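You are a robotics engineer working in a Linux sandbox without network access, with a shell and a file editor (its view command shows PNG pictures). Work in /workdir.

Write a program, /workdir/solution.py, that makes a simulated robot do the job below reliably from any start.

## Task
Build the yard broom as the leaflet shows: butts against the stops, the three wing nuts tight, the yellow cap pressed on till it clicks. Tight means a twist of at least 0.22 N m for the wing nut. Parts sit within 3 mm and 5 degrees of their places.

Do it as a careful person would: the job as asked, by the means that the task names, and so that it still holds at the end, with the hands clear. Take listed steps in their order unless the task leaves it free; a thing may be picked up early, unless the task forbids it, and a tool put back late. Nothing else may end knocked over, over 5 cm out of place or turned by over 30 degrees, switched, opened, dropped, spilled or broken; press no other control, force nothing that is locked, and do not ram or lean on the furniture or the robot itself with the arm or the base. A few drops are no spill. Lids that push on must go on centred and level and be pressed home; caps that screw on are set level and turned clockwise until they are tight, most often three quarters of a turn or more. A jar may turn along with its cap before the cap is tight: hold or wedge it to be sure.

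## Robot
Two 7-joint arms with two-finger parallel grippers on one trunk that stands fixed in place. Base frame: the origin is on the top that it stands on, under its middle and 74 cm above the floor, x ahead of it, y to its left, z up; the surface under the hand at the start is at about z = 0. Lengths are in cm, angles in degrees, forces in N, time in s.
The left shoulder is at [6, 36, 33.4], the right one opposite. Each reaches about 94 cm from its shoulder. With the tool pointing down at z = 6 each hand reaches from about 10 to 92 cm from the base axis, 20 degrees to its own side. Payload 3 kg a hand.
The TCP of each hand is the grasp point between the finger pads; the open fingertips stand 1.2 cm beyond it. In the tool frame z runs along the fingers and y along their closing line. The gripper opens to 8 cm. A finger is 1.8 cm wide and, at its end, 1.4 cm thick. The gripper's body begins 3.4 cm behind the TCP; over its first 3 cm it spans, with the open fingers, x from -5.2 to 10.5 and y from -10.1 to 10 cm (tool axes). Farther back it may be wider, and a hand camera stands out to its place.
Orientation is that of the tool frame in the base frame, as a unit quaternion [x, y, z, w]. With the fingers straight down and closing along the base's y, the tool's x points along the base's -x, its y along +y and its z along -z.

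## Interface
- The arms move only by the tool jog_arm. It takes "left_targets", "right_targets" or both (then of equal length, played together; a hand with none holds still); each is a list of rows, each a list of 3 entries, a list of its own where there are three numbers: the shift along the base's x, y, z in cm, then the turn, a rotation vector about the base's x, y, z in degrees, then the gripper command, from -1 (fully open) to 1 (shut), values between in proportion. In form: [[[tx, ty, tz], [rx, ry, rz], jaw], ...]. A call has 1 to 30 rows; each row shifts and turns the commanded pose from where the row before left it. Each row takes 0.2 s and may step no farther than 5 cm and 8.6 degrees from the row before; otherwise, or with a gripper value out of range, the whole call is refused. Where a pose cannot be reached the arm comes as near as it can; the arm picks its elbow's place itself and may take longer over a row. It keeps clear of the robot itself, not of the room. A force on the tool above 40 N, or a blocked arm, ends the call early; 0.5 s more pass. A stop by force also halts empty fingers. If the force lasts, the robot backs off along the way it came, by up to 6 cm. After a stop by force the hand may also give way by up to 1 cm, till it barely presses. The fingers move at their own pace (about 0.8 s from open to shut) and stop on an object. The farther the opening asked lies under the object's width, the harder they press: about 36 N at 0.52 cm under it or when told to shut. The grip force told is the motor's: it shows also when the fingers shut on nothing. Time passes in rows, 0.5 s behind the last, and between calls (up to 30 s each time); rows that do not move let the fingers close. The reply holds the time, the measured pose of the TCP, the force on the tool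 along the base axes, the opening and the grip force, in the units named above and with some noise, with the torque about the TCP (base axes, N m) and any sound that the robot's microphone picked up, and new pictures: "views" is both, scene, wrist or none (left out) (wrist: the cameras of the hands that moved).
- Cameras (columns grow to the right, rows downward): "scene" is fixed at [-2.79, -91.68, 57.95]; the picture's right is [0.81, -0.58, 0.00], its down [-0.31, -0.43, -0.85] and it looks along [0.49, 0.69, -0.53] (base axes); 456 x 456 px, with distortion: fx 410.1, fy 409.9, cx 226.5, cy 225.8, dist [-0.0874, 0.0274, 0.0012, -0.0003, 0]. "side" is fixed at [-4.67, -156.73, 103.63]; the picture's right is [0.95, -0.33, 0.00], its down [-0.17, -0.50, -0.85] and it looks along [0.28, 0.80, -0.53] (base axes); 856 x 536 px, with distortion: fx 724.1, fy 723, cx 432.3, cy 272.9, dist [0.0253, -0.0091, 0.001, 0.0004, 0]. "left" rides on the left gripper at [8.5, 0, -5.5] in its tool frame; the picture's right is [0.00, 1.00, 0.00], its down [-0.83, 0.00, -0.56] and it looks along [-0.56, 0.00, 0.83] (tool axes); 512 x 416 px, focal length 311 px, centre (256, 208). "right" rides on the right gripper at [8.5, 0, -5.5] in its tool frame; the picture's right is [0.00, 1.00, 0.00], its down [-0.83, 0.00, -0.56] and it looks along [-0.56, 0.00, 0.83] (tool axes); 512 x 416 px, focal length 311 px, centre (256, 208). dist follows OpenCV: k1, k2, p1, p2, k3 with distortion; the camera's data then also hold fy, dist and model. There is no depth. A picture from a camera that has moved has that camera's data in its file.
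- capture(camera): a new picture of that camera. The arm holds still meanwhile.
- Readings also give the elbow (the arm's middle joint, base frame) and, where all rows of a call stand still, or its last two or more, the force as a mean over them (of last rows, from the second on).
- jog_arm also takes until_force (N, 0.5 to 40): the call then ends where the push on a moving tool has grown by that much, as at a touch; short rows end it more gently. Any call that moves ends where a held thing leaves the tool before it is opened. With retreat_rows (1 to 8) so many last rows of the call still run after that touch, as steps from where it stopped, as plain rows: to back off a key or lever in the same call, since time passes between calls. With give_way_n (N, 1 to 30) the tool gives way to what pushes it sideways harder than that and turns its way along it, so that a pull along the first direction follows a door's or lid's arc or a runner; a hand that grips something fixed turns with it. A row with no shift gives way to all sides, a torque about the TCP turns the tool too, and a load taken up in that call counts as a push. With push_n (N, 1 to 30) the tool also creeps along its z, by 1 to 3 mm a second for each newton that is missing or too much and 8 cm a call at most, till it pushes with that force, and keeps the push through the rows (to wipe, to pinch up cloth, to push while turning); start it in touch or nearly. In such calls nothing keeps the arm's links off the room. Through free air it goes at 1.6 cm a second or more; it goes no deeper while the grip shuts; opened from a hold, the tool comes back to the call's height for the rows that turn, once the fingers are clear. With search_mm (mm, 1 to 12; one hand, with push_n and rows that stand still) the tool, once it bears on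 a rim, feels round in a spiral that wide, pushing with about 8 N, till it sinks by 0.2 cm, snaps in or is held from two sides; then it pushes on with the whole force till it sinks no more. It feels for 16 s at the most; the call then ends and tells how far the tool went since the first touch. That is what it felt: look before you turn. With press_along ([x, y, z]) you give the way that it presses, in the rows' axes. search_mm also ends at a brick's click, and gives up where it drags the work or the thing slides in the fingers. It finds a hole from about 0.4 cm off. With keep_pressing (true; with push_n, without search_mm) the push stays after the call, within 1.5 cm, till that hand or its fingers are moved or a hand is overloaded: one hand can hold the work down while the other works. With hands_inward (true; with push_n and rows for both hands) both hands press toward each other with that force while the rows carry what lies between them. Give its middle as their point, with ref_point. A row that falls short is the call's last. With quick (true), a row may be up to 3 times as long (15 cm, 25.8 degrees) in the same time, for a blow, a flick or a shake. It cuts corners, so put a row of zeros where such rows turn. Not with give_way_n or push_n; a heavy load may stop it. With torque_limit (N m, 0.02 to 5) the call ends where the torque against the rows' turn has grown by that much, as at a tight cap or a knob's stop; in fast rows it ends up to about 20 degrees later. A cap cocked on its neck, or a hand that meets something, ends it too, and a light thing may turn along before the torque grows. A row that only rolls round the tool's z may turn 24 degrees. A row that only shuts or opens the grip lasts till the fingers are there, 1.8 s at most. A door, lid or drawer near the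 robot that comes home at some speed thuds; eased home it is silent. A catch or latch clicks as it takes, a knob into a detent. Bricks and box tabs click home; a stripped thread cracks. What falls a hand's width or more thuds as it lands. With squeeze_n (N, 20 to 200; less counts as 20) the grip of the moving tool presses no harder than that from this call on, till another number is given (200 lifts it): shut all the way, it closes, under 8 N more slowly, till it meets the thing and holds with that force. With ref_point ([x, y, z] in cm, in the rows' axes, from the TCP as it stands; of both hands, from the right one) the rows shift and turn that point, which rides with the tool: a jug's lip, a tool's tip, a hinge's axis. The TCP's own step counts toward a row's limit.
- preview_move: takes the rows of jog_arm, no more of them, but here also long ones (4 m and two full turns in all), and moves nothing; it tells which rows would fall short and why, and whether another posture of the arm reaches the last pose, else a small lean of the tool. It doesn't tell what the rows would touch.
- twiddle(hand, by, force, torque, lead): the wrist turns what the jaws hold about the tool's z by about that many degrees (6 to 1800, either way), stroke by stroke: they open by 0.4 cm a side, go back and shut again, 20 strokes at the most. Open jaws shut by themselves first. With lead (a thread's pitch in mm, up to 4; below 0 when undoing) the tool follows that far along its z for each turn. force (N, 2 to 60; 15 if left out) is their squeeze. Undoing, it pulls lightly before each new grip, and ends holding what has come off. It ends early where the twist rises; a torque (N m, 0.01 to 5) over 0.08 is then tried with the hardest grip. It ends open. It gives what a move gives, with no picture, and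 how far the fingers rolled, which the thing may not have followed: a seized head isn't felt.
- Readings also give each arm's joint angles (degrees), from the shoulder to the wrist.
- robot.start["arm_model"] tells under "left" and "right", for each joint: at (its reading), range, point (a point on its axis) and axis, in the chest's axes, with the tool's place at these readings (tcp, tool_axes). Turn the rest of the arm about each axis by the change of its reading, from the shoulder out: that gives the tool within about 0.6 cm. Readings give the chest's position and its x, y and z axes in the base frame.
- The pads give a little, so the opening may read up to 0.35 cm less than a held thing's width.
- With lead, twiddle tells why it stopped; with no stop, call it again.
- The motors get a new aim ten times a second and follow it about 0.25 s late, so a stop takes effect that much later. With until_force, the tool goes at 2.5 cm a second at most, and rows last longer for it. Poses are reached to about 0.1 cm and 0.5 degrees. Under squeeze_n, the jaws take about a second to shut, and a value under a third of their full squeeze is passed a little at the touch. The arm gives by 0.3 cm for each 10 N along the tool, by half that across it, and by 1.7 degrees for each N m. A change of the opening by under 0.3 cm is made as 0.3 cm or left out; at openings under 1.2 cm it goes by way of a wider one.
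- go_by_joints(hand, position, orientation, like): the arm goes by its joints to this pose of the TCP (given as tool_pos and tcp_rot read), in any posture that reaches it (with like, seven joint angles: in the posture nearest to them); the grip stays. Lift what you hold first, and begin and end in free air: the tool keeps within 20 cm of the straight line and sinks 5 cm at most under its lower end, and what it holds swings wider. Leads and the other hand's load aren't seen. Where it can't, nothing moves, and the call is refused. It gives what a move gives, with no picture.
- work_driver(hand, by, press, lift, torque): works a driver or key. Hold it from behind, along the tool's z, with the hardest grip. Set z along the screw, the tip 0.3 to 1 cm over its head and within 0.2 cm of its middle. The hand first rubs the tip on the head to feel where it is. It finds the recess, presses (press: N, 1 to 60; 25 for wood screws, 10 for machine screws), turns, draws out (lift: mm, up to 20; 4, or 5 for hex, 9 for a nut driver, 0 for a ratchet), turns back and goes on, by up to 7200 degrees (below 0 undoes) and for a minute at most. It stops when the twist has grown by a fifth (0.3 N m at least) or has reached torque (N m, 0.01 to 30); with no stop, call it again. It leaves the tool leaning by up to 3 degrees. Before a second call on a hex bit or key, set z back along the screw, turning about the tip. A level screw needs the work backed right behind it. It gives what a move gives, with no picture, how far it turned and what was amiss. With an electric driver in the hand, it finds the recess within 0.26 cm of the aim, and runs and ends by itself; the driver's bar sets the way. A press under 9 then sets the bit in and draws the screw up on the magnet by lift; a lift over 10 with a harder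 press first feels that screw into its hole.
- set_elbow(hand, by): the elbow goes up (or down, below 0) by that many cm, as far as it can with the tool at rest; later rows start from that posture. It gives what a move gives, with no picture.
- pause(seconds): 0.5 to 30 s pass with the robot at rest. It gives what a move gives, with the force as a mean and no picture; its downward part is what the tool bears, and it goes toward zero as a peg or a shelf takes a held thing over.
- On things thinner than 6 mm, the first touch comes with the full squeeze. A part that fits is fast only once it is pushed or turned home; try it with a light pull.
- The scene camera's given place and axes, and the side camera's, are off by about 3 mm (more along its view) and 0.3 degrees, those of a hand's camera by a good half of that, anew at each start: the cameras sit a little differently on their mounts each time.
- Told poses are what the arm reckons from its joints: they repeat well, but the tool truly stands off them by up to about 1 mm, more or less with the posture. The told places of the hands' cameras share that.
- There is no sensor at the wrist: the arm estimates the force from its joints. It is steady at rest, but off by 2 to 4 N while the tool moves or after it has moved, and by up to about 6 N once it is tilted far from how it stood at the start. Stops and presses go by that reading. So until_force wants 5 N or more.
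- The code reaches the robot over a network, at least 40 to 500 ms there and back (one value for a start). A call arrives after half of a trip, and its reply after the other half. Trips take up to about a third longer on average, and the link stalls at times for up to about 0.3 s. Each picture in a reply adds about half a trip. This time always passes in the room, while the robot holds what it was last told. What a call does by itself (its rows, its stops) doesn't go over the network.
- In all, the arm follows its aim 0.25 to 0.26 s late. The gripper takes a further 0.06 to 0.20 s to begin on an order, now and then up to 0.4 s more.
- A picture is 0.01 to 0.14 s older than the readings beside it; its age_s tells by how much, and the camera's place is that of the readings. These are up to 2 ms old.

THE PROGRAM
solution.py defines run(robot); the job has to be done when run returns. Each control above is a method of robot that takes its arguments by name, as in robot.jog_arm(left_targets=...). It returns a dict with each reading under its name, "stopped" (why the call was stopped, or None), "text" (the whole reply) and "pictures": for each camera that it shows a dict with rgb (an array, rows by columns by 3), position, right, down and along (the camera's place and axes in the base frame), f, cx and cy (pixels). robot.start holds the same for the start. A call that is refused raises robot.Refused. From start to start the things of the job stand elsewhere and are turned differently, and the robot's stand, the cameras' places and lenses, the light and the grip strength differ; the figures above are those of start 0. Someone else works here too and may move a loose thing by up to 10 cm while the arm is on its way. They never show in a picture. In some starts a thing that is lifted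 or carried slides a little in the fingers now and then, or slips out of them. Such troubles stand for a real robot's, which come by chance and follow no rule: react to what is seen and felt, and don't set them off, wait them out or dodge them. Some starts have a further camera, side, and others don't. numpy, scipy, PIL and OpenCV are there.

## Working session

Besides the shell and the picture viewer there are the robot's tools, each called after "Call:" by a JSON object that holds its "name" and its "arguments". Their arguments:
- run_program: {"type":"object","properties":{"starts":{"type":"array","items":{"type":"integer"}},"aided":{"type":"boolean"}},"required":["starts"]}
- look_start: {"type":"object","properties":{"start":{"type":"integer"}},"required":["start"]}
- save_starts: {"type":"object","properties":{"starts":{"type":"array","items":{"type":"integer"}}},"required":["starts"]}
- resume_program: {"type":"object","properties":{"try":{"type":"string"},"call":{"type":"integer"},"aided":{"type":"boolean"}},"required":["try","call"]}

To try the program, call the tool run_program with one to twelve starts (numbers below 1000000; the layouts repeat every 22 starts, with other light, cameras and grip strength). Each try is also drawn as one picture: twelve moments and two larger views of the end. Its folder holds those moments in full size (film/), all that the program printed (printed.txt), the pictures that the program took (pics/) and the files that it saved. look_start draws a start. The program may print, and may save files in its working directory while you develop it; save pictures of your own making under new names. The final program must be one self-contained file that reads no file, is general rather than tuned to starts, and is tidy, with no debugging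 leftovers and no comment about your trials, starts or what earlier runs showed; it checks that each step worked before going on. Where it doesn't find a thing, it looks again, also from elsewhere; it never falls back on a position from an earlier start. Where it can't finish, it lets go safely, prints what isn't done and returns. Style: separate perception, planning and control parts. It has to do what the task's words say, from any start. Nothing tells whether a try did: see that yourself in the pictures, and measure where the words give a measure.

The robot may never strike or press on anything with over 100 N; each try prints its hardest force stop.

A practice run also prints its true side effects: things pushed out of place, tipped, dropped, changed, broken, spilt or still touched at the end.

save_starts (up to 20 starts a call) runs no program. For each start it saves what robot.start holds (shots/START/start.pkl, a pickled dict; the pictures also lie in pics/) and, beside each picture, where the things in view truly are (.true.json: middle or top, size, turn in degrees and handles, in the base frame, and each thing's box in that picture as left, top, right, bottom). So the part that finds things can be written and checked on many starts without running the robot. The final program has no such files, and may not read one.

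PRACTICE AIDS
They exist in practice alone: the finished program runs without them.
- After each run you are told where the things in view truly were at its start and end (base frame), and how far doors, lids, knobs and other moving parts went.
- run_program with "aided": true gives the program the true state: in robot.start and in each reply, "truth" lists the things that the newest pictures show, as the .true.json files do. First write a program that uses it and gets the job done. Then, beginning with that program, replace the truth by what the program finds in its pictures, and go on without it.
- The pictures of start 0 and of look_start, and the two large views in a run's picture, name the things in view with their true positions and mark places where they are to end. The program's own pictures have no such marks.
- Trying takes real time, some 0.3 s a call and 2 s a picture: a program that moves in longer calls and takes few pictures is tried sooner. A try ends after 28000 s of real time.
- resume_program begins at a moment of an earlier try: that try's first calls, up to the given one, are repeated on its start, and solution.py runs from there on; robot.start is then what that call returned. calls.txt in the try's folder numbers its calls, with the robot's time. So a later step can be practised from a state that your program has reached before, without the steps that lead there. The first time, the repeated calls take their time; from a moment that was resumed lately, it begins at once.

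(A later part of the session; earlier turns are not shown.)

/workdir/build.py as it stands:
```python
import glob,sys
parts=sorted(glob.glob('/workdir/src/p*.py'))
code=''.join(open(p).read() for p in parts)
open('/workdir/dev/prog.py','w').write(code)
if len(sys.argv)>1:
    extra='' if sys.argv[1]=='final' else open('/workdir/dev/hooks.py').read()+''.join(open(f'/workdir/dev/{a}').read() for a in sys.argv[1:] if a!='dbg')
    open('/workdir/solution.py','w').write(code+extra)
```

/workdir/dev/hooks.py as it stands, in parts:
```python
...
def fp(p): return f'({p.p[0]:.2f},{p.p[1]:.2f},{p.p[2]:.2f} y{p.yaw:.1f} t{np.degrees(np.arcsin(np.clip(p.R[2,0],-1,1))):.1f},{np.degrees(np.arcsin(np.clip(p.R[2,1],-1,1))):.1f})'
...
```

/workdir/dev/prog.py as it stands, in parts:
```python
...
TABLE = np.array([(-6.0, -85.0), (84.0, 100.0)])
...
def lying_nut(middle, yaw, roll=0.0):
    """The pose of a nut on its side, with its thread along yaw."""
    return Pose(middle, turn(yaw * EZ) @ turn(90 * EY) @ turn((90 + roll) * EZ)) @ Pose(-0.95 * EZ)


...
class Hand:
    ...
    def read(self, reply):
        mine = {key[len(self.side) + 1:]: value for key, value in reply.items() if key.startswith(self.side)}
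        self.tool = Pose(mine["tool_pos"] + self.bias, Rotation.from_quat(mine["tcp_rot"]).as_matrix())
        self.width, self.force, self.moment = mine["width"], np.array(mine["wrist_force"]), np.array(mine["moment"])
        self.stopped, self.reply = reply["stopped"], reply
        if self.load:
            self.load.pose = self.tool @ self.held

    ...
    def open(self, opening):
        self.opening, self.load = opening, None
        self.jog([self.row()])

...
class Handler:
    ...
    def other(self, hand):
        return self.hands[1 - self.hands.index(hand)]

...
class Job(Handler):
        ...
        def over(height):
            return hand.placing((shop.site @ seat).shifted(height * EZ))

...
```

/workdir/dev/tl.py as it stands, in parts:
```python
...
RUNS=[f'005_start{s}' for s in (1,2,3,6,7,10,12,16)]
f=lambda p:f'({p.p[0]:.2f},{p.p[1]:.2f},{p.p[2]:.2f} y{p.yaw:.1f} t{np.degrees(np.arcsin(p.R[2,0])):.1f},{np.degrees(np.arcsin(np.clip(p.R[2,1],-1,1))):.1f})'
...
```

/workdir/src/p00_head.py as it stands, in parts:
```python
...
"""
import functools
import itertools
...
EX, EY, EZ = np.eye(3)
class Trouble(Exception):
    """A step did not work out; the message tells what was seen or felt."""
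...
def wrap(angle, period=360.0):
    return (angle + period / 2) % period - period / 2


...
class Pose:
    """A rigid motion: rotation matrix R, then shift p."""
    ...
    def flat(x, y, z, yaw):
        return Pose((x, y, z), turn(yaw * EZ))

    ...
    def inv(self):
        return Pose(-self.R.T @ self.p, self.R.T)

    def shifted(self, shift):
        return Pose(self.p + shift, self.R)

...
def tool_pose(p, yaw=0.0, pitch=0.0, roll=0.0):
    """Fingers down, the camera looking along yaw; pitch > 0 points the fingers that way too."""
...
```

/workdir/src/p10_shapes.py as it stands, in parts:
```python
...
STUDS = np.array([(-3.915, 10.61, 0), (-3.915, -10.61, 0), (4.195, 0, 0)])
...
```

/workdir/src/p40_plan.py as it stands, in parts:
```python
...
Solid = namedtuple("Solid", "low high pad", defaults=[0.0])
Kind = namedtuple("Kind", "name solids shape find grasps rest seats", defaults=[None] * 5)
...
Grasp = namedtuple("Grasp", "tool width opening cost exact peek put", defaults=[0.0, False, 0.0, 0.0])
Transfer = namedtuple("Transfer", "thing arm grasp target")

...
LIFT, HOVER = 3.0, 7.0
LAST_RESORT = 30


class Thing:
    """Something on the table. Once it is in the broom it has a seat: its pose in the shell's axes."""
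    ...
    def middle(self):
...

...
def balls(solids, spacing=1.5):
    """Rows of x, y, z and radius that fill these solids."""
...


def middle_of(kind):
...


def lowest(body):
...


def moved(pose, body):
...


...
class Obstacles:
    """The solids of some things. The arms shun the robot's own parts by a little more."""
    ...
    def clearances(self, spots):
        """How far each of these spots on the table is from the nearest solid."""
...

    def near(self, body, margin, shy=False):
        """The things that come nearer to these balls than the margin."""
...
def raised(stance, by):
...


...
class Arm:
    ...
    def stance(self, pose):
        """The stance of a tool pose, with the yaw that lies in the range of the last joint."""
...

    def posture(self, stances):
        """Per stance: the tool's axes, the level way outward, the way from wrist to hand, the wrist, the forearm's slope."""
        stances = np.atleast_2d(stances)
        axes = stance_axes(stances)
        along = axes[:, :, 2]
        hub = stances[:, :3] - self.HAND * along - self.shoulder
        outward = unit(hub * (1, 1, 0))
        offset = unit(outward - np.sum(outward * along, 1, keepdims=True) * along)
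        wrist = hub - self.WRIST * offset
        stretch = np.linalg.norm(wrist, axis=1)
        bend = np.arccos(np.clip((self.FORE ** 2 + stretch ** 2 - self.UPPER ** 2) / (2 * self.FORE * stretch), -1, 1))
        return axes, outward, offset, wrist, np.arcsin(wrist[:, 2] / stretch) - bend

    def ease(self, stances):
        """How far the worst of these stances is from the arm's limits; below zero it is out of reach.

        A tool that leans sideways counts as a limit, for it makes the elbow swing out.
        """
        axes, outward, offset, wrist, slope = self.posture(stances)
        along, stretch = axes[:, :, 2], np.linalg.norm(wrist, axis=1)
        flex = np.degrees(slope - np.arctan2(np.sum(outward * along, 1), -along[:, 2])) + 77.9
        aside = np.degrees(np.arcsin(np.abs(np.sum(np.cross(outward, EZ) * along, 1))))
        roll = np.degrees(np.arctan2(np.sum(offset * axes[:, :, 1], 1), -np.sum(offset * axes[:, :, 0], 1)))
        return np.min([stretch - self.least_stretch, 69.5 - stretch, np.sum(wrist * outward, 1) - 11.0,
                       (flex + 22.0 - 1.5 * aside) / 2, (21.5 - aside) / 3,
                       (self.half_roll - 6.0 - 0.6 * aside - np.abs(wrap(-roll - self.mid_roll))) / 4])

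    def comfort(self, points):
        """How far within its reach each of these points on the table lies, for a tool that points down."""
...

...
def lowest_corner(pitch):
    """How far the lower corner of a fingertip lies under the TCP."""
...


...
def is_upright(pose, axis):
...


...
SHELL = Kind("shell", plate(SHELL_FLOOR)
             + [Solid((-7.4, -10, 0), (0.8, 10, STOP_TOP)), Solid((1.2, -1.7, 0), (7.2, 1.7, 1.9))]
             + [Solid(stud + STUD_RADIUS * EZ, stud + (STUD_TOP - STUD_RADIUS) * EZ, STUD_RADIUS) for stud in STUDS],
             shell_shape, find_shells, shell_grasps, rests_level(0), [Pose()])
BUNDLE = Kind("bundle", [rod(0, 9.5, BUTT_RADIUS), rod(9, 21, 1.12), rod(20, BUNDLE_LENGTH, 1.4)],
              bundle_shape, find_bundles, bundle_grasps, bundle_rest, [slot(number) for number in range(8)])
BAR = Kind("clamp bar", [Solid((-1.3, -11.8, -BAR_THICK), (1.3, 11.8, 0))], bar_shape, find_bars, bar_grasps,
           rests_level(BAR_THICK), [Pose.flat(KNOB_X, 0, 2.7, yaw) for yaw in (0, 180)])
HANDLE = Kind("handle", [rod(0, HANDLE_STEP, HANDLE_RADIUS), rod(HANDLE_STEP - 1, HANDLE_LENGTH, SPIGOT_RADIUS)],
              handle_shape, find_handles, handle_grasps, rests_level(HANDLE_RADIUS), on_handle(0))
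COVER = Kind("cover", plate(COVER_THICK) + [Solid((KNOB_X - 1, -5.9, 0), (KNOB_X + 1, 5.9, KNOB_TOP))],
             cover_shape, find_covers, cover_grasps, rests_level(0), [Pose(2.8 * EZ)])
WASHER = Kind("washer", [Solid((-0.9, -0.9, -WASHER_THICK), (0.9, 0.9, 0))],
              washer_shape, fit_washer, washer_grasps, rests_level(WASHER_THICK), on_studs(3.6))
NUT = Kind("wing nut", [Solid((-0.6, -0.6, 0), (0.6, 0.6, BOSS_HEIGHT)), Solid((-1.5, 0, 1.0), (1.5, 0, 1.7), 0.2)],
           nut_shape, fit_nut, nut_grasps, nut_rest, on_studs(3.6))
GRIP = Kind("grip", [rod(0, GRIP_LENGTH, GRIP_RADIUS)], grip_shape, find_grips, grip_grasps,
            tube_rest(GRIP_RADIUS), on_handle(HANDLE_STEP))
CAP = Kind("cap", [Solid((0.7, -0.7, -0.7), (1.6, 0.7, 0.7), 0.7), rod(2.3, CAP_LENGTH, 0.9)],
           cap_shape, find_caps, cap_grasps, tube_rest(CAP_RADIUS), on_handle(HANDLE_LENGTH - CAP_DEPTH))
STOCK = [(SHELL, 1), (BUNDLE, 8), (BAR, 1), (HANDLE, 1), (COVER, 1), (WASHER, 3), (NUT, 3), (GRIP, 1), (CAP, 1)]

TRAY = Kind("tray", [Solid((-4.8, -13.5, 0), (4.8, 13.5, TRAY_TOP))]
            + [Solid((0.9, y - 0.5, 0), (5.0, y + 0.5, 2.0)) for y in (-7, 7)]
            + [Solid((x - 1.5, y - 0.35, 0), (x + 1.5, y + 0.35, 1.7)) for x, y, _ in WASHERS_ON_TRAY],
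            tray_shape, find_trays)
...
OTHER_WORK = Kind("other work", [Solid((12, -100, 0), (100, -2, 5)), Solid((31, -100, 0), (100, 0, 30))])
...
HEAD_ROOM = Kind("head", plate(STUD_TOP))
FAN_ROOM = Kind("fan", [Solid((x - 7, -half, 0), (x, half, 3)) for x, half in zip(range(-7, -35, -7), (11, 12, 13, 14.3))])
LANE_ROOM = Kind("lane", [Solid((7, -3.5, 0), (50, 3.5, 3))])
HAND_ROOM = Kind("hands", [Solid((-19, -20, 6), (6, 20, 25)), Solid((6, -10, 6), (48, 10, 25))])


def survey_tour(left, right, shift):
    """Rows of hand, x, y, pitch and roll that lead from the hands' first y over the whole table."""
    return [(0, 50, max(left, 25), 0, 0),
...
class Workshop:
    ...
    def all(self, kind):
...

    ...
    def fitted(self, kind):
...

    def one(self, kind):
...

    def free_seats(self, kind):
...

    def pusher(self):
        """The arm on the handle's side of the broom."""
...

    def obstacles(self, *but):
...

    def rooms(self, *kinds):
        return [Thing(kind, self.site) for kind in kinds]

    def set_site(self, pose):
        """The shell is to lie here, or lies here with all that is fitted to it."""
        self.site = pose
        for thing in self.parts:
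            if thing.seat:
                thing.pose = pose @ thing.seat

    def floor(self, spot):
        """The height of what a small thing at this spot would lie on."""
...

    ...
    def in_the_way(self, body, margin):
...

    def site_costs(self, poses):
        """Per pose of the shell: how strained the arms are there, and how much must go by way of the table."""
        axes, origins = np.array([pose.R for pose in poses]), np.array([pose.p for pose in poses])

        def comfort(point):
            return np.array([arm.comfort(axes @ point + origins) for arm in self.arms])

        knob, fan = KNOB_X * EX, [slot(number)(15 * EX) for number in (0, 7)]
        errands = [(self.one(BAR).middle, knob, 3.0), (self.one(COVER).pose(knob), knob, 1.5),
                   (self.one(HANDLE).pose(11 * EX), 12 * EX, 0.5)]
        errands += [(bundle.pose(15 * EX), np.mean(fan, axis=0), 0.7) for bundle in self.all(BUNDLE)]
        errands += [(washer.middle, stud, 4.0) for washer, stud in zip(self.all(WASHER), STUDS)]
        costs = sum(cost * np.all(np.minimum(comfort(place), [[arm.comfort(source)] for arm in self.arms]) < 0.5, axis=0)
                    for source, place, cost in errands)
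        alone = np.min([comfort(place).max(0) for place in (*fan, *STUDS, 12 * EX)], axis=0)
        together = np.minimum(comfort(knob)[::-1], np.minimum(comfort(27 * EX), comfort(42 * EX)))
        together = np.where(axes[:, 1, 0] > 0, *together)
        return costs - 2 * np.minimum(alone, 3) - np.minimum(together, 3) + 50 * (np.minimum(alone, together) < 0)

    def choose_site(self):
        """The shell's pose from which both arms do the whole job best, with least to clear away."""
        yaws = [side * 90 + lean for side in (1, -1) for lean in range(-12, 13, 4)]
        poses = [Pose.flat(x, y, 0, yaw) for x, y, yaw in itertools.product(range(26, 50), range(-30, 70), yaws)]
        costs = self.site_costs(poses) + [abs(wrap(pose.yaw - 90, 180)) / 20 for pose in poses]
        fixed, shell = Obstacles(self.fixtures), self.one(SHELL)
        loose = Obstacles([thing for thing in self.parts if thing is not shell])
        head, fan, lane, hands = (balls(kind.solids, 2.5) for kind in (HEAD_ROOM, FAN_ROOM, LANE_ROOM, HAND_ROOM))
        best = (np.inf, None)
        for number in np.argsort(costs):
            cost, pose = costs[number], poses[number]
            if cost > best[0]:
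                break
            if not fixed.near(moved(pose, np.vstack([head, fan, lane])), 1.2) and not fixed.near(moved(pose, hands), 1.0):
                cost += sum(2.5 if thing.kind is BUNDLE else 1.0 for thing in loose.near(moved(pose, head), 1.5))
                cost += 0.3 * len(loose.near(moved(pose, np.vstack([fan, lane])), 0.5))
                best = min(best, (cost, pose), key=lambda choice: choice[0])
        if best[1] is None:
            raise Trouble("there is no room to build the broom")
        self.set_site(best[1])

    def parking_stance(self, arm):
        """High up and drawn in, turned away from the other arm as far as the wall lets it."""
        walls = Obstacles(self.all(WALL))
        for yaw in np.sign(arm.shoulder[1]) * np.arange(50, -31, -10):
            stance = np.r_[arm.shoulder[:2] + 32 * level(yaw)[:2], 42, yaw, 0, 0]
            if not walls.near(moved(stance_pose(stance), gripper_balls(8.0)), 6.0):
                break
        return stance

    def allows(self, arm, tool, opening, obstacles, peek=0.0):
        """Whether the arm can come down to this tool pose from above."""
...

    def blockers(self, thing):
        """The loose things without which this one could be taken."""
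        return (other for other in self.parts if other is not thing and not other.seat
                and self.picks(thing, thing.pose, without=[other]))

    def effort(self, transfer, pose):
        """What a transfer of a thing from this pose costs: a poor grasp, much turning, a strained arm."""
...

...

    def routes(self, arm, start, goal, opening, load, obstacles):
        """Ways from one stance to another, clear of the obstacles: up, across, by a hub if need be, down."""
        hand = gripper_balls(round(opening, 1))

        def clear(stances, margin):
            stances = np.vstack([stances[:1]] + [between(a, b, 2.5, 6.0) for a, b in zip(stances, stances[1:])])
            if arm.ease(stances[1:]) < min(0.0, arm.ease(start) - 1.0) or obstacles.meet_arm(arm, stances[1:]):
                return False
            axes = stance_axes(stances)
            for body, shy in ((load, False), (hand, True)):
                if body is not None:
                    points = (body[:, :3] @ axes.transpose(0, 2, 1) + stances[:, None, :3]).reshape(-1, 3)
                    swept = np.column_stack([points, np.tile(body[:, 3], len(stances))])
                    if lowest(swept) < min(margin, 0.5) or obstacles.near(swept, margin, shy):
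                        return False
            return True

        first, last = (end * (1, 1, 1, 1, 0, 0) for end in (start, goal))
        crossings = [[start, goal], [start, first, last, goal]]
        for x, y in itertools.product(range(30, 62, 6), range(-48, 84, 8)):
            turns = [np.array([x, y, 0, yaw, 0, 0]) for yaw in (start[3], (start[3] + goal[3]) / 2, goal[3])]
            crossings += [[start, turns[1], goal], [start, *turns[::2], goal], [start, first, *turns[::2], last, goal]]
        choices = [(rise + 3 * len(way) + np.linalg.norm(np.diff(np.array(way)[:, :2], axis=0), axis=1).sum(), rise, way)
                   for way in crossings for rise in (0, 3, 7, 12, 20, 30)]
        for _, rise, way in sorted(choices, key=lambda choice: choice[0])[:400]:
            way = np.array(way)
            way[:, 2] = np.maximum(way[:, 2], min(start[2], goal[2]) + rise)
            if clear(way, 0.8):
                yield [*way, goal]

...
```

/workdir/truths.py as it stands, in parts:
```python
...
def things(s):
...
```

```bash
cd /workdir && python3 - <<'EOF'
p='src/p40_plan.py'; s=open(p).read()
def rep(a,b,n=1):
    global s
    assert s.count(a)>=1,a
    s=s.replace(a,b)
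def cut(a,b,new=''):
    global s
    i=s.index(a); j=s.index(b,i); s=s[:i]+new+s[j:]
rep('Transfer = namedtuple("Transfer", "thing arm grasp target")','''# A transfer takes a thing to a target on the table or, with a seat, into the broom.
Transfer = namedtuple("Transfer", "thing arm grasp target seat", defaults=[None])''')
cut('STOCK = [','TRAY = Kind(')
rep('''LANE_ROOM = Kind("lane", [Solid((7, -3.5, 0), (50, 3.5, 3))])
''','''LANE_ROOM = Kind("lane", [Solid((7, -3.5, 0), (35, 3.5, 3))])
TAIL_ROOM = Kind("tail", [Solid((18, -3.5, 0), (49, 3.5, 3))])
''')
rep('''Solid((6, -10, 6), (48, 10, 25))])
''','''Solid((6, -10, 6), (48, 10, 25))])
# The leaflet's steps: what is fitted, how many of it, and the room that must be free for it.
STEPS = [(SHELL, 1, HEAD_ROOM), (BUNDLE, 8, FAN_ROOM), (BAR, 1, HEAD_ROOM), (HANDLE, 1, LANE_ROOM), (COVER, 1, HEAD_ROOM),
         (WASHER, 3, HEAD_ROOM), (NUT, 3, HEAD_ROOM), (GRIP, 1, TAIL_ROOM), (CAP, 1, TAIL_ROOM)]
''')
cut('    def rooms(self','    def set_site','''    def reserved(self, kind):
        """The rooms that are needed before a thing of this kind is fitted."""
        last = [step[0] for step in STEPS].index(kind)
        return Obstacles([Thing(room, self.site) for _, _, room in STEPS[:last + 1]])

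''')
cut('    def choose_site(self)','    def parking_stance','''    def likely_sites(self, count):
        """Poses for the shell, well apart, that leave room for the broom; each with its cost, best first."""
        yaws = [side * 90 + lean for side in (1, -1) for lean in range(-12, 13, 4)]
        poses = [Pose.flat(x, y, 0, yaw) for x, y, yaw in itertools.product(range(26, 50), range(-30, 70), yaws)]
        costs = self.site_costs(poses) + [abs(wrap(pose.yaw - 90, 180)) / 20 for pose in poses]
        fixed, shell = Obstacles(self.fixtures), self.one(SHELL)
        loose = Obstacles([thing for thing in self.parts if thing is not shell])
        head, hands = balls(HEAD_ROOM.solids, 2.5), balls(HAND_ROOM.solids, 2.5)
        rest = balls(FAN_ROOM.solids + LANE_ROOM.solids + TAIL_ROOM.solids, 2.5)
        found = []
        for number in np.argsort(costs):
            cost, pose = costs[number], poses[number]
            if found and cost > found[0][0] + 14 or cost > 40:
                break
            if not any(fixed.near(moved(pose, body), 1.2) for body in (head, rest, hands)):
                cost += sum(1.5 if thing.kind is BUNDLE else 1.0 for thing in loose.near(moved(pose, head), 1.5))
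                found.append((cost + 0.3 * len(loose.near(moved(pose, rest), 0.5)), pose))
        sites = []
        for cost, pose in sorted(found, key=lambda site: site[0]):
            if all(np.linalg.norm(pose(STUDS) - other(STUDS), axis=1).max() > 4.0 for _, other in sites):
                sites.append((cost, pose))
        return sites[:count]

    def rehearse(self, site):
        """Play the whole job through in thought; tell how much has to go by way of the table."""
        shop, cost = copy.copy(self), 0.0
        shop.parts, shop.site = [copy.copy(thing) for thing in self.parts], site
        for _ in range(MOST_MOVES):
            way = shop.next_move()
            if way is None:
                return cost
            way.thing.seat = way.seat
            way.thing.pose = way.target if way.seat else way.thing.kind.rest(way.target)
            cost += 0 if way.seat else {WASHER.name: 8.0, BAR.name: 5.0}.get(way.thing.kind.name, 0.6)
            log('   ', way.thing.kind.name, way.arm.side, 'IN' if way.seat else way.thing.middle[:2])
        raise Trouble("the plan leads nowhere")

    def choose_site(self):
        """The best of the first few likely sites at which the whole job can be done."""
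        workable = []
        for cost, site in self.likely_sites(12):
            try:
                workable.append((cost + self.rehearse(site), site))
                log('site', fp(site), round(cost, 1), round(workable[-1][0], 1))
            except Trouble as trouble:
                log('site', fp(site), round(cost, 1), trouble)
                continue
            if len(workable) == 3:
                break
        if not workable:
            raise Trouble("there is no room to build the broom")
        self.site = min(workable, key=lambda choice: choice[0])[1]

''')
rep("errands += [(washer.middle, stud, 4.0) for washer, stud in zip(self.all(WASHER), STUDS)]",
    "errands += [(washer.middle, stud, 2.5) for washer in self.all(WASHER) for stud in STUDS]")
cut('    def blockers(self','    def routes(self','''    def effort(self, way, pose):
        """What a transfer of a thing from this pose costs: a poor grasp, much turning, a strained arm."""
        start, goal = (way.arm.stance(end @ way.grasp.tool) for end in (pose, way.target))
        return way.grasp.cost + abs(goal[3] - start[3]) / 60 - min(way.arm.ease([start, goal]), 6.0)

    def fitters(self, kind, seats):
        """The arms that reach one of these seats."""
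        if kind is GRIP or kind is CAP:
            return [self.pusher()]
        points = np.array([(self.site @ seat @ grasp.tool).p for seat in seats
                           for grasp in kind.grasps(self.site @ seat) if grasp.exact])
        least = min(0.0, max(arm.comfort(points).max() for arm in self.arms))
        return [arm for arm in self.arms if arm.comfort(points).max() >= least]

    def deliveries(self, thing, pose, seats):
        """The ways to bring a thing from this pose to one of these seats, best first."""
        fixed, arms = Obstacles(self.fixtures), self.fitters(thing.kind, seats)
        ways = [Transfer(thing, arm, grasp, self.site @ seat, seat)
                for arm, grasp in self.picks(thing, pose, exact=True) if arm in arms for seat in seats
                if self.allows(arm, self.site @ seat @ grasp.tool, grasp.opening, fixed)]
        return sorted(ways, key=lambda way: self.effort(way, pose))

    def parkings(self, thing, picks, takers):
        """Ways to set a thing down clear of all else and of the broom, best within reach of one of the takers."""
        others = self.obstacles(thing)
        low, high = TABLE.astype(int)
        grid = np.stack(np.meshgrid(*map(np.arange, low, high), indexing="ij"), -1).reshape(-1, 2)
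        room = np.minimum(others.clearances(grid) - 3.0, self.reserved(thing.kind).clearances(grid) - 2.0)
        room = np.minimum(room, grid[:, 0] - 12.0)
        spots = grid[(room > 0) & np.all(grid % 2 == 0, axis=1)]
        room, spots = room.reshape(high - low), np.column_stack([spots, np.zeros(len(spots))])
        reach = np.max([arm.comfort(spots) for arm in takers], axis=0)
        base = np.linalg.norm(spots - thing.middle, axis=1) / 10 - np.minimum(reach, 0) * 2 - np.minimum(reach, 6) / 3
        body, choices = balls(thing.kind.solids, 2.5), []
        for number, (arm, grasp) in enumerate(picks[:12]):
            for spin in range(-180, 180, 15):
                tool = tool_pose((0, 0, 0), arm.stance(thing.pose @ grasp.tool)[3] + spin, grasp.put)
                target = tool @ grasp.tool.inv()
                height = 0.08 - min(lowest(moved(target, body)), -lowest_corner(grasp.put))
                target = target.shifted(height * EZ - target(middle_of(thing.kind)) * (1, 1, 0))
                tool, footprint = target @ grasp.tool, moved(target, body)
                cells = np.clip(np.int32(np.round(spots[:, None, :2] + footprint[:, :2])) - low, 0, high - low - 1)
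                need = footprint[:, 3] + 6.0 * (footprint[:, 2] > 6)
                free = np.flatnonzero(np.all(room[cells[..., 0], cells[..., 1]] > need, axis=1))
                if len(free):
                    stances = arm.stance(tool) + np.column_stack([spots[free], np.zeros((len(free), 3))])
                    ease = np.minimum(arm.eases(stances), arm.eases(raised(stances, LIFT)))
                    costs = base[free] + grasp.cost + number / 4 + abs(spin) / 60 - np.minimum(ease, 4) / 2
                    choices += [(cost, arm, grasp, target, spot)
                                for cost, spot in zip(costs[ease > 0], spots[free][ease > 0])]
        for _, arm, grasp, target, spot in sorted(choices, key=lambda choice: choice[0])[:2000]:
            if self.allows(arm, target.shifted(spot) @ grasp.tool, grasp.opening, others):
                yield Transfer(thing, arm, grasp, target.shifted(spot))

    def side_step(self, thing, seats=None):
        """A move of a thing to where it can be fitted from, or at least nearer to that; None if there is none.

        Without seats it must go in any case, and any place will do from which it can be taken again.
        """
        takers = self.fitters(thing.kind, seats or self.free_seats(thing.kind))
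        picks = sorted(self.picks(thing, thing.pose),
                       key=lambda pick: self.effort(Transfer(thing, *pick, thing.pose), thing.pose))

        def merit(pose):
            arms = [arm for arm, grasp in self.picks(thing, pose) if grasp.cost < LAST_RESORT]
            if arms and self.deliveries(thing, pose, seats or self.free_seats(thing.kind)):
                return 3
            return bool(arms) + any(arm in takers for arm in arms)

        best = (merit(thing.pose) if seats else 0, None)
        for way in itertools.islice(self.parkings(thing, picks, takers) if picks else (), 60):
            best = max(best, (merit(thing.kind.rest(way.target)), way), key=lambda choice: choice[0])
            if best[0] == 3 or best[1] and way.grasp.cost >= LAST_RESORT:
                break
        return best[1]

    def make_way(self, things, seats=None):
        """A side step of one of these things or, failing that, of a thing that keeps the hands from one."""
        blockers = (other for thing in things for other in self.parts if other is not thing and not other.seat
                    and len(self.picks(thing, thing.pose, without=[other])) > len(self.picks(thing, thing.pose)))
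        for way in itertools.chain((self.side_step(thing, seats) for thing in things), map(self.side_step, blockers)):
            if way:
                return way
        raise Trouble(f"the {things[0].kind.name} cannot be moved")

    def next_bundle(self):
        """A move toward filling the groove that has least in its way, best with a bundle that is in the way."""
        body = balls(BUNDLE.solids)
        blocked = {seat: self.in_the_way(moved(self.site @ seat, body), 2.0) for seat in self.free_seats(BUNDLE)}
        seat = min(blocked, key=lambda s: len(blocked[s]) - 0.9 * any(thing.kind is BUNDLE for thing in blocked[s]))
        bundles = sorted([thing for thing in blocked[seat] if thing.kind is BUNDLE] or self.loose(BUNDLE),
                         key=lambda bundle: -sum(bundle in things for things in blocked.values()))
        if any(thing is not bundles[0] for thing in blocked[seat]):
            return self.make_way([t for t in blocked[seat] if t.kind is not BUNDLE] or bundles[::-1])
        ways = (way for bundle in bundles for way in self.deliveries(bundle, bundle.pose, [seat]))
        return next(ways, None) or self.make_way(bundles, [seat])

    def next_part(self, kind, room):
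        """A move toward filling the seat of this kind that the fewest loose parts can get to."""
        blockers = [t for t in self.in_the_way(moved(self.site, balls(room.solids)), 1.2) if t.kind is not kind]
        if blockers:
            return self.make_way(blockers)
        groups = [list(seats) for _, seats in itertools.groupby(self.free_seats(kind), lambda seat: tuple(seat.p))]
        seats, ways = min(((seats, [way for thing in self.loose(kind) for way in self.deliveries(thing, thing.pose, seats)])
                           for seats in groups), key=lambda choice: len({way.thing for way in choice[1]}))
        if not ways:
            return self.make_way(self.loose(kind), seats)
        return min(ways, key=lambda way: self.effort(way, way.thing.pose))

    def next_move(self):
        """The transfer that the job calls for next. A standing grip is laid down early, lest it be knocked over."""
        grip = self.one(GRIP)
        if is_upright(grip.pose, 0) and any(grasp.cost < LAST_RESORT for _, grasp in self.picks(grip, grip.pose)):
            way = self.side_step(grip)
            if way and way.grasp.cost < LAST_RESORT:
                return way
        for kind, _, room in STEPS:
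            if self.loose(kind):
                return self.next_bundle() if kind is BUNDLE else self.next_part(kind, room)
        return None

''')
cut('    def ease(self, stances)','        axes, outward','''    def ease(self, stances):
        return self.eases(stances).min()

    def eases(self, stances):
        """How far each of these stances is from the arm's limits; below zero it is out of reach.

        A tool that leans sideways counts as a limit, for it makes the elbow swing out.
        """
''')
rep("np.abs(wrap(-roll - self.mid_roll))) / 4])","np.abs(wrap(-roll - self.mid_roll))) / 4], axis=0)")
rep("LAST_RESORT = 30\n","LAST_RESORT = 30\nMOST_MOVES = 60\n")
open(p,'w').write(s)
p='src/p00_head.py'; s=open(p).read(); rep("import functools","import copy\nimport functools"); open(p,'w').write(s)
EOF
python3 build.py; cat > tmp/p2.py <<'EOF'
import sys; sys.path.insert(0,'/workdir/dev'); sys.path.insert(0,'/workdir/tmp')
from tl import *
from p import shop
buf=[]
def log(*a):
    if a[0]=='   ': buf.append(a[1][:4]+a[2][0].upper()+('' if isinstance(a[3],str) else '>%.0f,%.0f'%tuple(a[3])))
    else: print('  ',*a,'|',' '.join(buf)[:VERB],flush=True); buf.clear()
prog.log=log; prog.fp=lambda p:f'({p.p[0]:.0f},{p.p[1]:.0f},{p.yaw:.0f})'
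VERB=400
NUTS={'1':[(1,)],}
def plan(run):
    w,S=shop(run); w.one(OTHER_WORK).pose=Pose((np.median([b.pose(35*EX)[1] for b in w.all(BUNDLE)])-3.5)*EY)
    rng=np.random.default_rng(int(run.split('start')[1]))
    for s in S[:3]:
        fl=w.floor(s); w.parts.append(Thing(NUT,Pose.flat(*s[:2],fl,0) if fl>0.5 else lying_nut((*s[:2],fl+0.7),rng.uniform(0,360))))
    t=time.time(); print(run,'tray',f(w.one(TRAY).pose))
    try: w.choose_site()
    except Trouble as e: print(e); return
    print('  ->',f(w.site),round(time.time()-t,1),flush=True)
if __name__=='__main__':
    for run in (RUNS if len(sys.argv)<2 else [f'005_start{a}' for a in sys.argv[1:]]): plan(run)
EOF
(python3 tmp/p2.py 1 2 3 6 > tmp/o1.txt 2>&1 &  python3 tmp/p2.py 7 10 12 16 > tmp/o2.txt 2>&1; wait); cat tmp/o1.txt tmp/o2.txt
```

```text
005_start1 tray (51.09,45.21,0.00 y-1.4 t0.0,0.0)
   site (41,17,90) 1.3 9.1 | gripR>18,-8 bundL>28,66 bundL>24,72 bundL>74,62 bundL>78,-8 bundL>82,68 capL>60,30 shelL bundL bundL bundL bundL bundL bundL>26,68 bundL bundL>70,-8 bundL bundL>74,62 bundL clamL handR coveL washL washL washL wingL wingL>52,64 wingL wingL>54,26 wingL>42,56 wingL gripL capL
   site (44,17,102) 2.0 the wing nut cannot be moved | gripR>18,-8 bundL>28,66 bundL>24,72 bundL>74,62 bundL>78,-8 bundL>82,68 capL>32,-4 shelL bundL bundL bundL bundL bundL bundR>24,0 bundL bundL>24,0 bundL bundL>74,62 bundL clamL handR coveL washL washL washL wingL wingL>52,64 wingL
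   site (41,21,90) 3.1 the handle cannot be moved | gripR>18,-8 bundL>28,66 bundL>24,72 bundL>74,62 bundL>78,-8 bundL>82,68 capL>60,30
   site (43,22,102) 3.4 the handle cannot be moved | gripR>18,-8 bundL>28,66 bundL>24,72 bundL>74,62 bundL>78,-8 bundL>82,68 capL>32,-14
   site (40,26,90) 3.4 the cap cannot be moved | gripR>18,-8 handL>32,68 bundL>74,62 capL>56,26 shelL bundL bundL bundL bundL bundL bundL bundL bundR>58,2 bundL clamL handL coveL washL>56,12 washR washL washL wingL>20,10 wingR wingL wingL>58,20 wingR>24,12 wingR gripL
   site (36,15,90) 4.6 the cap cannot be moved | gripR>18,-8 bundL>24,68 bundL>74,62 bundL>14,72 bundL>78,-8 bundL>82,68 capL>48,22 shelL bundL bundL bundL bundL bundR>56,2 bundL bundL>18,70 bundL bundL>68,-8 bundL bundL>74,62 bundL clamL handR coveL washL washL washL wingL wingL>52,64 wingL wingL>54,24 wingL>54,14 wingR gripL
   site (34,17,82) 9.8 the bundle cannot be moved | gripL>24,68 bundL>18,68 bundL>74,62 bundL>78,-8 bundL>82,68
   site (38,23,86) 11.7 the bundle cannot be moved | gripL>24,68 bundL>18,68 bundL>74,62 bundL>78,-8 bundL>82,68 handR>54,10
   site (37,19,86) 13.9 the bundle cannot be moved | gripL>24,68 bundL>18,68 bundL>74,62 bundL>78,-8 bundL>82,68 handR>54,12
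   site (39,24,102) 17.3 the handle cannot be moved | gripR>18,-8 bundL>24,68 bundL>74,62 bundL>14,72 bundL>78,-8 capL>56,20
   site (33,21,86) 23.4 49.0 | gripL>24,68 bundL>18,68 bundL>74,62 bundL>78,-8 bundL>82,68 handL>34,74 capL>48,26 shelL>36,-2 shelR bundL bundL bundL bundL bundL bundR>50,2 bundL bundL>68,-8 bundL bundL>74,62 bundL clamL handL>58,6 handR coveL washL>50,16 washR washL>50,16 washR washL wingL>50,16 wingR wingL>50,16 wingL wingL>54,14 wingL>54,14 wingR gripL capL
   site (30,17,78) 24.8 the bundle cannot be moved | gripL>24,68 bundL>72,62 bundL>18,68 bundL>78,-8 bundL>82,68
  -> (41.00,17.00,0.00 y90.0 t0.0,0.0) 111.4
005_start2 tray (52.99,28.52,0.00 y1.4 t0.0,0.0)
   site (42,8,94) -5.3 the handle cannot be moved | gripL>22,4 handL>34,60 capL>20,-4 shelR bundL>42,38 bundL bundL bundL bundL bundL bundL bundL bundL>26,-20 bundL clamL
   site (34,9,78) -4.9 -0.7 | gripL>44,62 handL>36,56 capL>50,4 shelR bundL>38,30 bundL bundL bundL bundL bundL bundL bundL bundR>32,26 bundL clamL handL coveL washL washL washL wingR wingL wingR>66,-16 wingL>68,-18 wingR gripL capL
   site (38,8,82) -4.8 -1.2 | gripL>18,-2 handL>34,60 capL>54,4 shelR bundL>42,38 bundL bundL bundL bundL bundL bundL bundL bundL clamL handL coveL washL washL washL wingL wingL wingR>66,-16 wingL>68,-20 wingR gripL capL
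   site (38,13,86) -4.7 -1.1 | gripL>18,-2 handL>34,60 capL>54,4 shelR bundL bundL bundL bundL bundL bundL bundL bundL>36,-28 bundL clamL handL coveL washL washL washL wingR wingL wingR>66,-16 wingL>68,-18 wingR gripL capL
  -> (38.00,8.00,0.00 y82.0 t0.0,0.0) 22.6
005_start3 tray (49.59,37.58,-0.00 y7.7 t0.0,0.0)
   site (40,17,94) -4.0 0.8 | gripL>24,62 handR>74,-14 capR>58,14 shelR bundL>24,-8 bundL bundL bundL bundL bundL bundL bundL bundL clamL handR coveL washL washL washL wingL wingR>66,-8 wingR>60,-20 wingR wingL>58,20 wingL>24,4 wingR gripL capL
   site (36,16,90) -1.9 2.9 | gripL>56,16 handR>74,-14 capL>60,48 shelR bundL bundL bundL bundL bundL bundL bundL bundL clamL handR coveL washL washL washL wingL wingR>66,-8 wingR>54,-12 wingL wingL>60,22 wingL>54,6 wingR gripL>56,14 gripL capL
   site (41,6,94) 1.6 10.6 | gripL>52,16 bundR>76,-18 bundL>34,60 bundL>72,56 bundL>18,60 bundL>80,68 shelR bundL bundL bundL bundL bundL bundR>68,-14 bundL bundL>36,60 bundL bundL>70,60 bundL clamL handR>24,12 capR>32,18 handR coveL washL washL washL wingL wingR>66,-8 wingR>60,-20 wingR wingL>58,20 wingL>26,14 wingR gripL capL
  -> (40.00,17.00,0.00 y94.0 t0.0,0.0) 26.0
005_start6 tray (53.89,8.25,0.01 y-12.2 t0.0,0.0)
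   site (34,1,-82) -4.0 0.8 | gripR>72,-50 shelL bundR bundR bundR bundR bundR>60,-34 bundR bundL>42,-38 bundR bundL>42,-28 bundR coveL>58,34 bundL>42,-38 bundR clamR capL>46,-26 handL coveL washL washL washL wingL wingL wingL>24,-12 wingL gripR capR
   site (33,-3,-78) -3.1 1.1 | gripR>72,-50 handL>74,32 shelL bundR bundR bundR bundR bundR>60,-34 bundR bundL bundL>42,-38 bundR bundL>34,-26 bundL clamR capL>44,-14 handL coveL washL washL washL wingL wingL wingL>46,16 wingL gripR capR
   site (34,2,78) -2.9 the bundle cannot be moved | gripR>34,42 shelR handL>16,4 bundL>32,20 bundR bundL bundL>80,24 bundL bundL bundR>32,20 bundL capL>48,-12 bundR>32,20 bundL
   site (33,-7,-78) -2.5 1.7 | gripR>72,-50 handL>74,32 shelL bundR bundR bundR bundR bundR>60,-34 bundR bundL bundL>42,-38 bundR bundL>42,-38 bundR clamR capL>44,-14 handL coveL washL washL washL wingL wingL wingL>46,16 wingL gripR capR
  -> (34.00,1.00,0.00 y-82.0 t0.0,0.0) 44.0
005_start7 tray (52.06,13.70,-0.01 y-2.9 t0.0,0.0)
   site (32,10,78) -3.2 the wing nut cannot be moved | gripR>32,50 shelR handL>76,36 bundL>30,26 bundL bundL bundL bundL bundL bundL bundR>54,-12 bundL capR>46,-8 bundR>58,-24 bundL clamR coveL>58,44 handL coveL washR washR washL wingR wingL>62,28 wingL>58,34 wingL
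   site (34,-1,82) -3.1 the wing nut cannot be moved | gripR>16,-2 handR>78,-38 capR>50,-6 shelR bundL>30,18 bundL bundL bundL bundL bundL bundL bundL bundR>58,-24 bundL clamR handR coveL washR washR washL wingR wingL>62,28 wingL>58,34 wingL
   site (33,-1,-82) -2.9 the wing nut cannot be moved | gripR>16,4 handL>76,36
   site (33,3,78) -2.6 the wing nut cannot be moved | gripR>16,4 handR>78,-38 capR>48,-6 shelR bundL>32,24 bundL bundL bundL bundL bundL bundL bundL bundR>58,-24 bundL clamR coveL>52,44 handR coveL washR washL washL wingR wingL>62,28 wingL>58,34 wingL
   site (36,-4,86) -0.2 the wing nut cannot be moved | gripR>20,2 bundL>74,34 bundR>78,-36 handR>24,24 capR>52,-6 shelR bundL>80,46 bundL bundL bundL bundL bundL bundL bundR bundR clamR handR coveL washR washR washL wingR wingL>62,28 wingL>58,34 wingL
   site (40,-5,86) 2.7 the wing nut cannot be moved | gripR>20,2 bundR>78,-36 bundL>76,34 bundR>20,18 bundL>80,48 handL>34,52 capR>56,-8 shelR bundL bundL bundL bundL bundL>34,22 bundL bundR bundR bundR clamR
   site (42,-14,94) 3.2 the wing nut cannot be moved | gripR>16,-2 bundR>78,-36 bundL>74,36 bundR>24,24 bundL>80,48 bundL>32,52 capR>58,-10 shelR bundL bundR bundR bundL bundR bundL>34,20 bundR bundL>32,18 bundR bundL>34,20 bundR clamL
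   site (42,-10,94) 3.9 the handle cannot be moved | gripR>16,-2 bundR>78,-36 bundL>74,36 bundR>24,24 bundL>80,48 bundL>32,52 capR>58,-10
   site (39,-9,86) 7.1 the handle cannot be moved | gripR>16,-2 bundR>78,-36 bundL>74,36 bundR>24,24 bundL>80,48 bundL>32,52 capR>56,-10
there is no room to build the broom
005_start10 tray (44.70,14.00,-0.01 y1.2 t0.0,0.0)
there is no room to build the broom
005_start12 tray (53.04,4.58,-0.01 y0.0 t0.0,0.0)
   site (34,1,-82) -3.3 3.9 | shelL bundR coveL>58,40 bundR bundR bundR bundR bundL>42,-38 bundR bundL>42,-32 bundR bundR>44,-38 bundR clamL capL>48,-34 handL coveL washL washL washL wingL>46,-14 wingL>24,-12 wingL wingR>48,-18 wingL gripL>52,-22 gripR>48,-18 wingL>16,-8 wingL>20,-8 wingL gripR capR
   site (34,-7,-78) -2.4 5.4 | handL>64,24 wingL>46,-14 shelL bundL bundR coveL>42,42 bundR bundR bundR bundR bundL>42,-38 bundR bundR>42,-34 bundL clamL capL>48,-34 handL coveL washL washR washL wingL>46,-14 wingL>46,22 wingL wingR>48,-18 wingL gripL>52,-22 gripR>48,-18 wingL>14,-4 wingR>16,-14 wingL gripR capR
   site (33,2,78) -2.2 the bundle cannot be moved | wingL>54,-14 shelR handL>62,24 bundL
   site (34,-3,-78) -2.1 5.7 | handL>16,-2 wingL>44,-12 shelL bundL bundR coveL>48,42 bundR bundR bundR bundR bundL>42,-38 bundR bundR>44,-38 bundR clamL handL coveL washL washL washR wingL>46,-14 wingL>22,-12 wingL wingR>48,-18 wingL gripL>52,-22 gripR>48,-18 wingL>22,-12 wingL>22,-12 wingL gripR capL>52,-32 capR
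  -> (34.00,1.00,0.00 y-82.0 t0.0,0.0) 60.6
005_start16 tray (52.83,44.55,-0.00 y0.0 t0.0,0.0)
   site (43,16,90) 0.8 the handle cannot be moved | gripL>34,62 bundL>26,68 bundL>66,62 bundL>14,68 bundL>76,-4
   site (43,21,90) 1.0 the handle cannot be moved | gripL>34,62 bundL>26,68 bundL>66,62 bundL>14,68 bundL>76,-4
   site (39,15,90) 1.3 the bundle cannot be moved | gripL>30,64 bundL>22,68 bundL>56,64 bundL>76,-4
   site (43,24,98) 1.4 the handle cannot be moved | gripL>28,62 bundL>22,70 bundL>66,62 bundL>40,70 bundL>76,-4
   site (43,18,102) 2.2 the handle cannot be moved | gripL>46,62 bundL>30,66 bundL>24,68 bundL>70,68 bundL>76,-4
   site (39,19,94) 4.6 the bundle cannot be moved | gripL>26,64 bundL>48,64 bundL>18,68 bundL>76,-4 bundL>82,72
   site (38,26,90) 6.1 18.9 | gripL>28,64 handL>54,64 shelL bundL bundL>20,0 bundL bundL bundL bundL bundL bundL>56,2 bundL bundR>20,0 bundL clamL handL coveL>54,74 coveL washL>54,14 washR washL washL wingL>54,8 wingR wingL wingL gripL capR>18,0 capL
   site (36,17,86) 8.9 the bundle cannot be moved | gripL>30,64 bundL>22,68 bundL>56,64 bundL>76,-4
   site (37,21,82) 10.0 the handle cannot be moved | gripL>34,62 bundL>26,68 bundL>18,68 bundL>58,64 bundL>76,-4
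   site (40,23,86) 10.5 the handle cannot be moved | gripL>34,62 bundL>26,68 bundL>18,68 bundL>66,62 bundL>76,-4 bundL>80,68
   site (32,16,82) 13.1 the bundle cannot be moved | gripL>30,64 bundL>22,68 bundL>56,64 bundL>76,-4 bundL>16,70
   site (34,19,78) 14.2 the bundle cannot be moved | gripL>34,62 bundL>26,68 bundL>18,68 bundL>58,64 bundL>76,-2
  -> (38.00,26.00,0.00 y90.0 t0.0,0.0) 103.1
```

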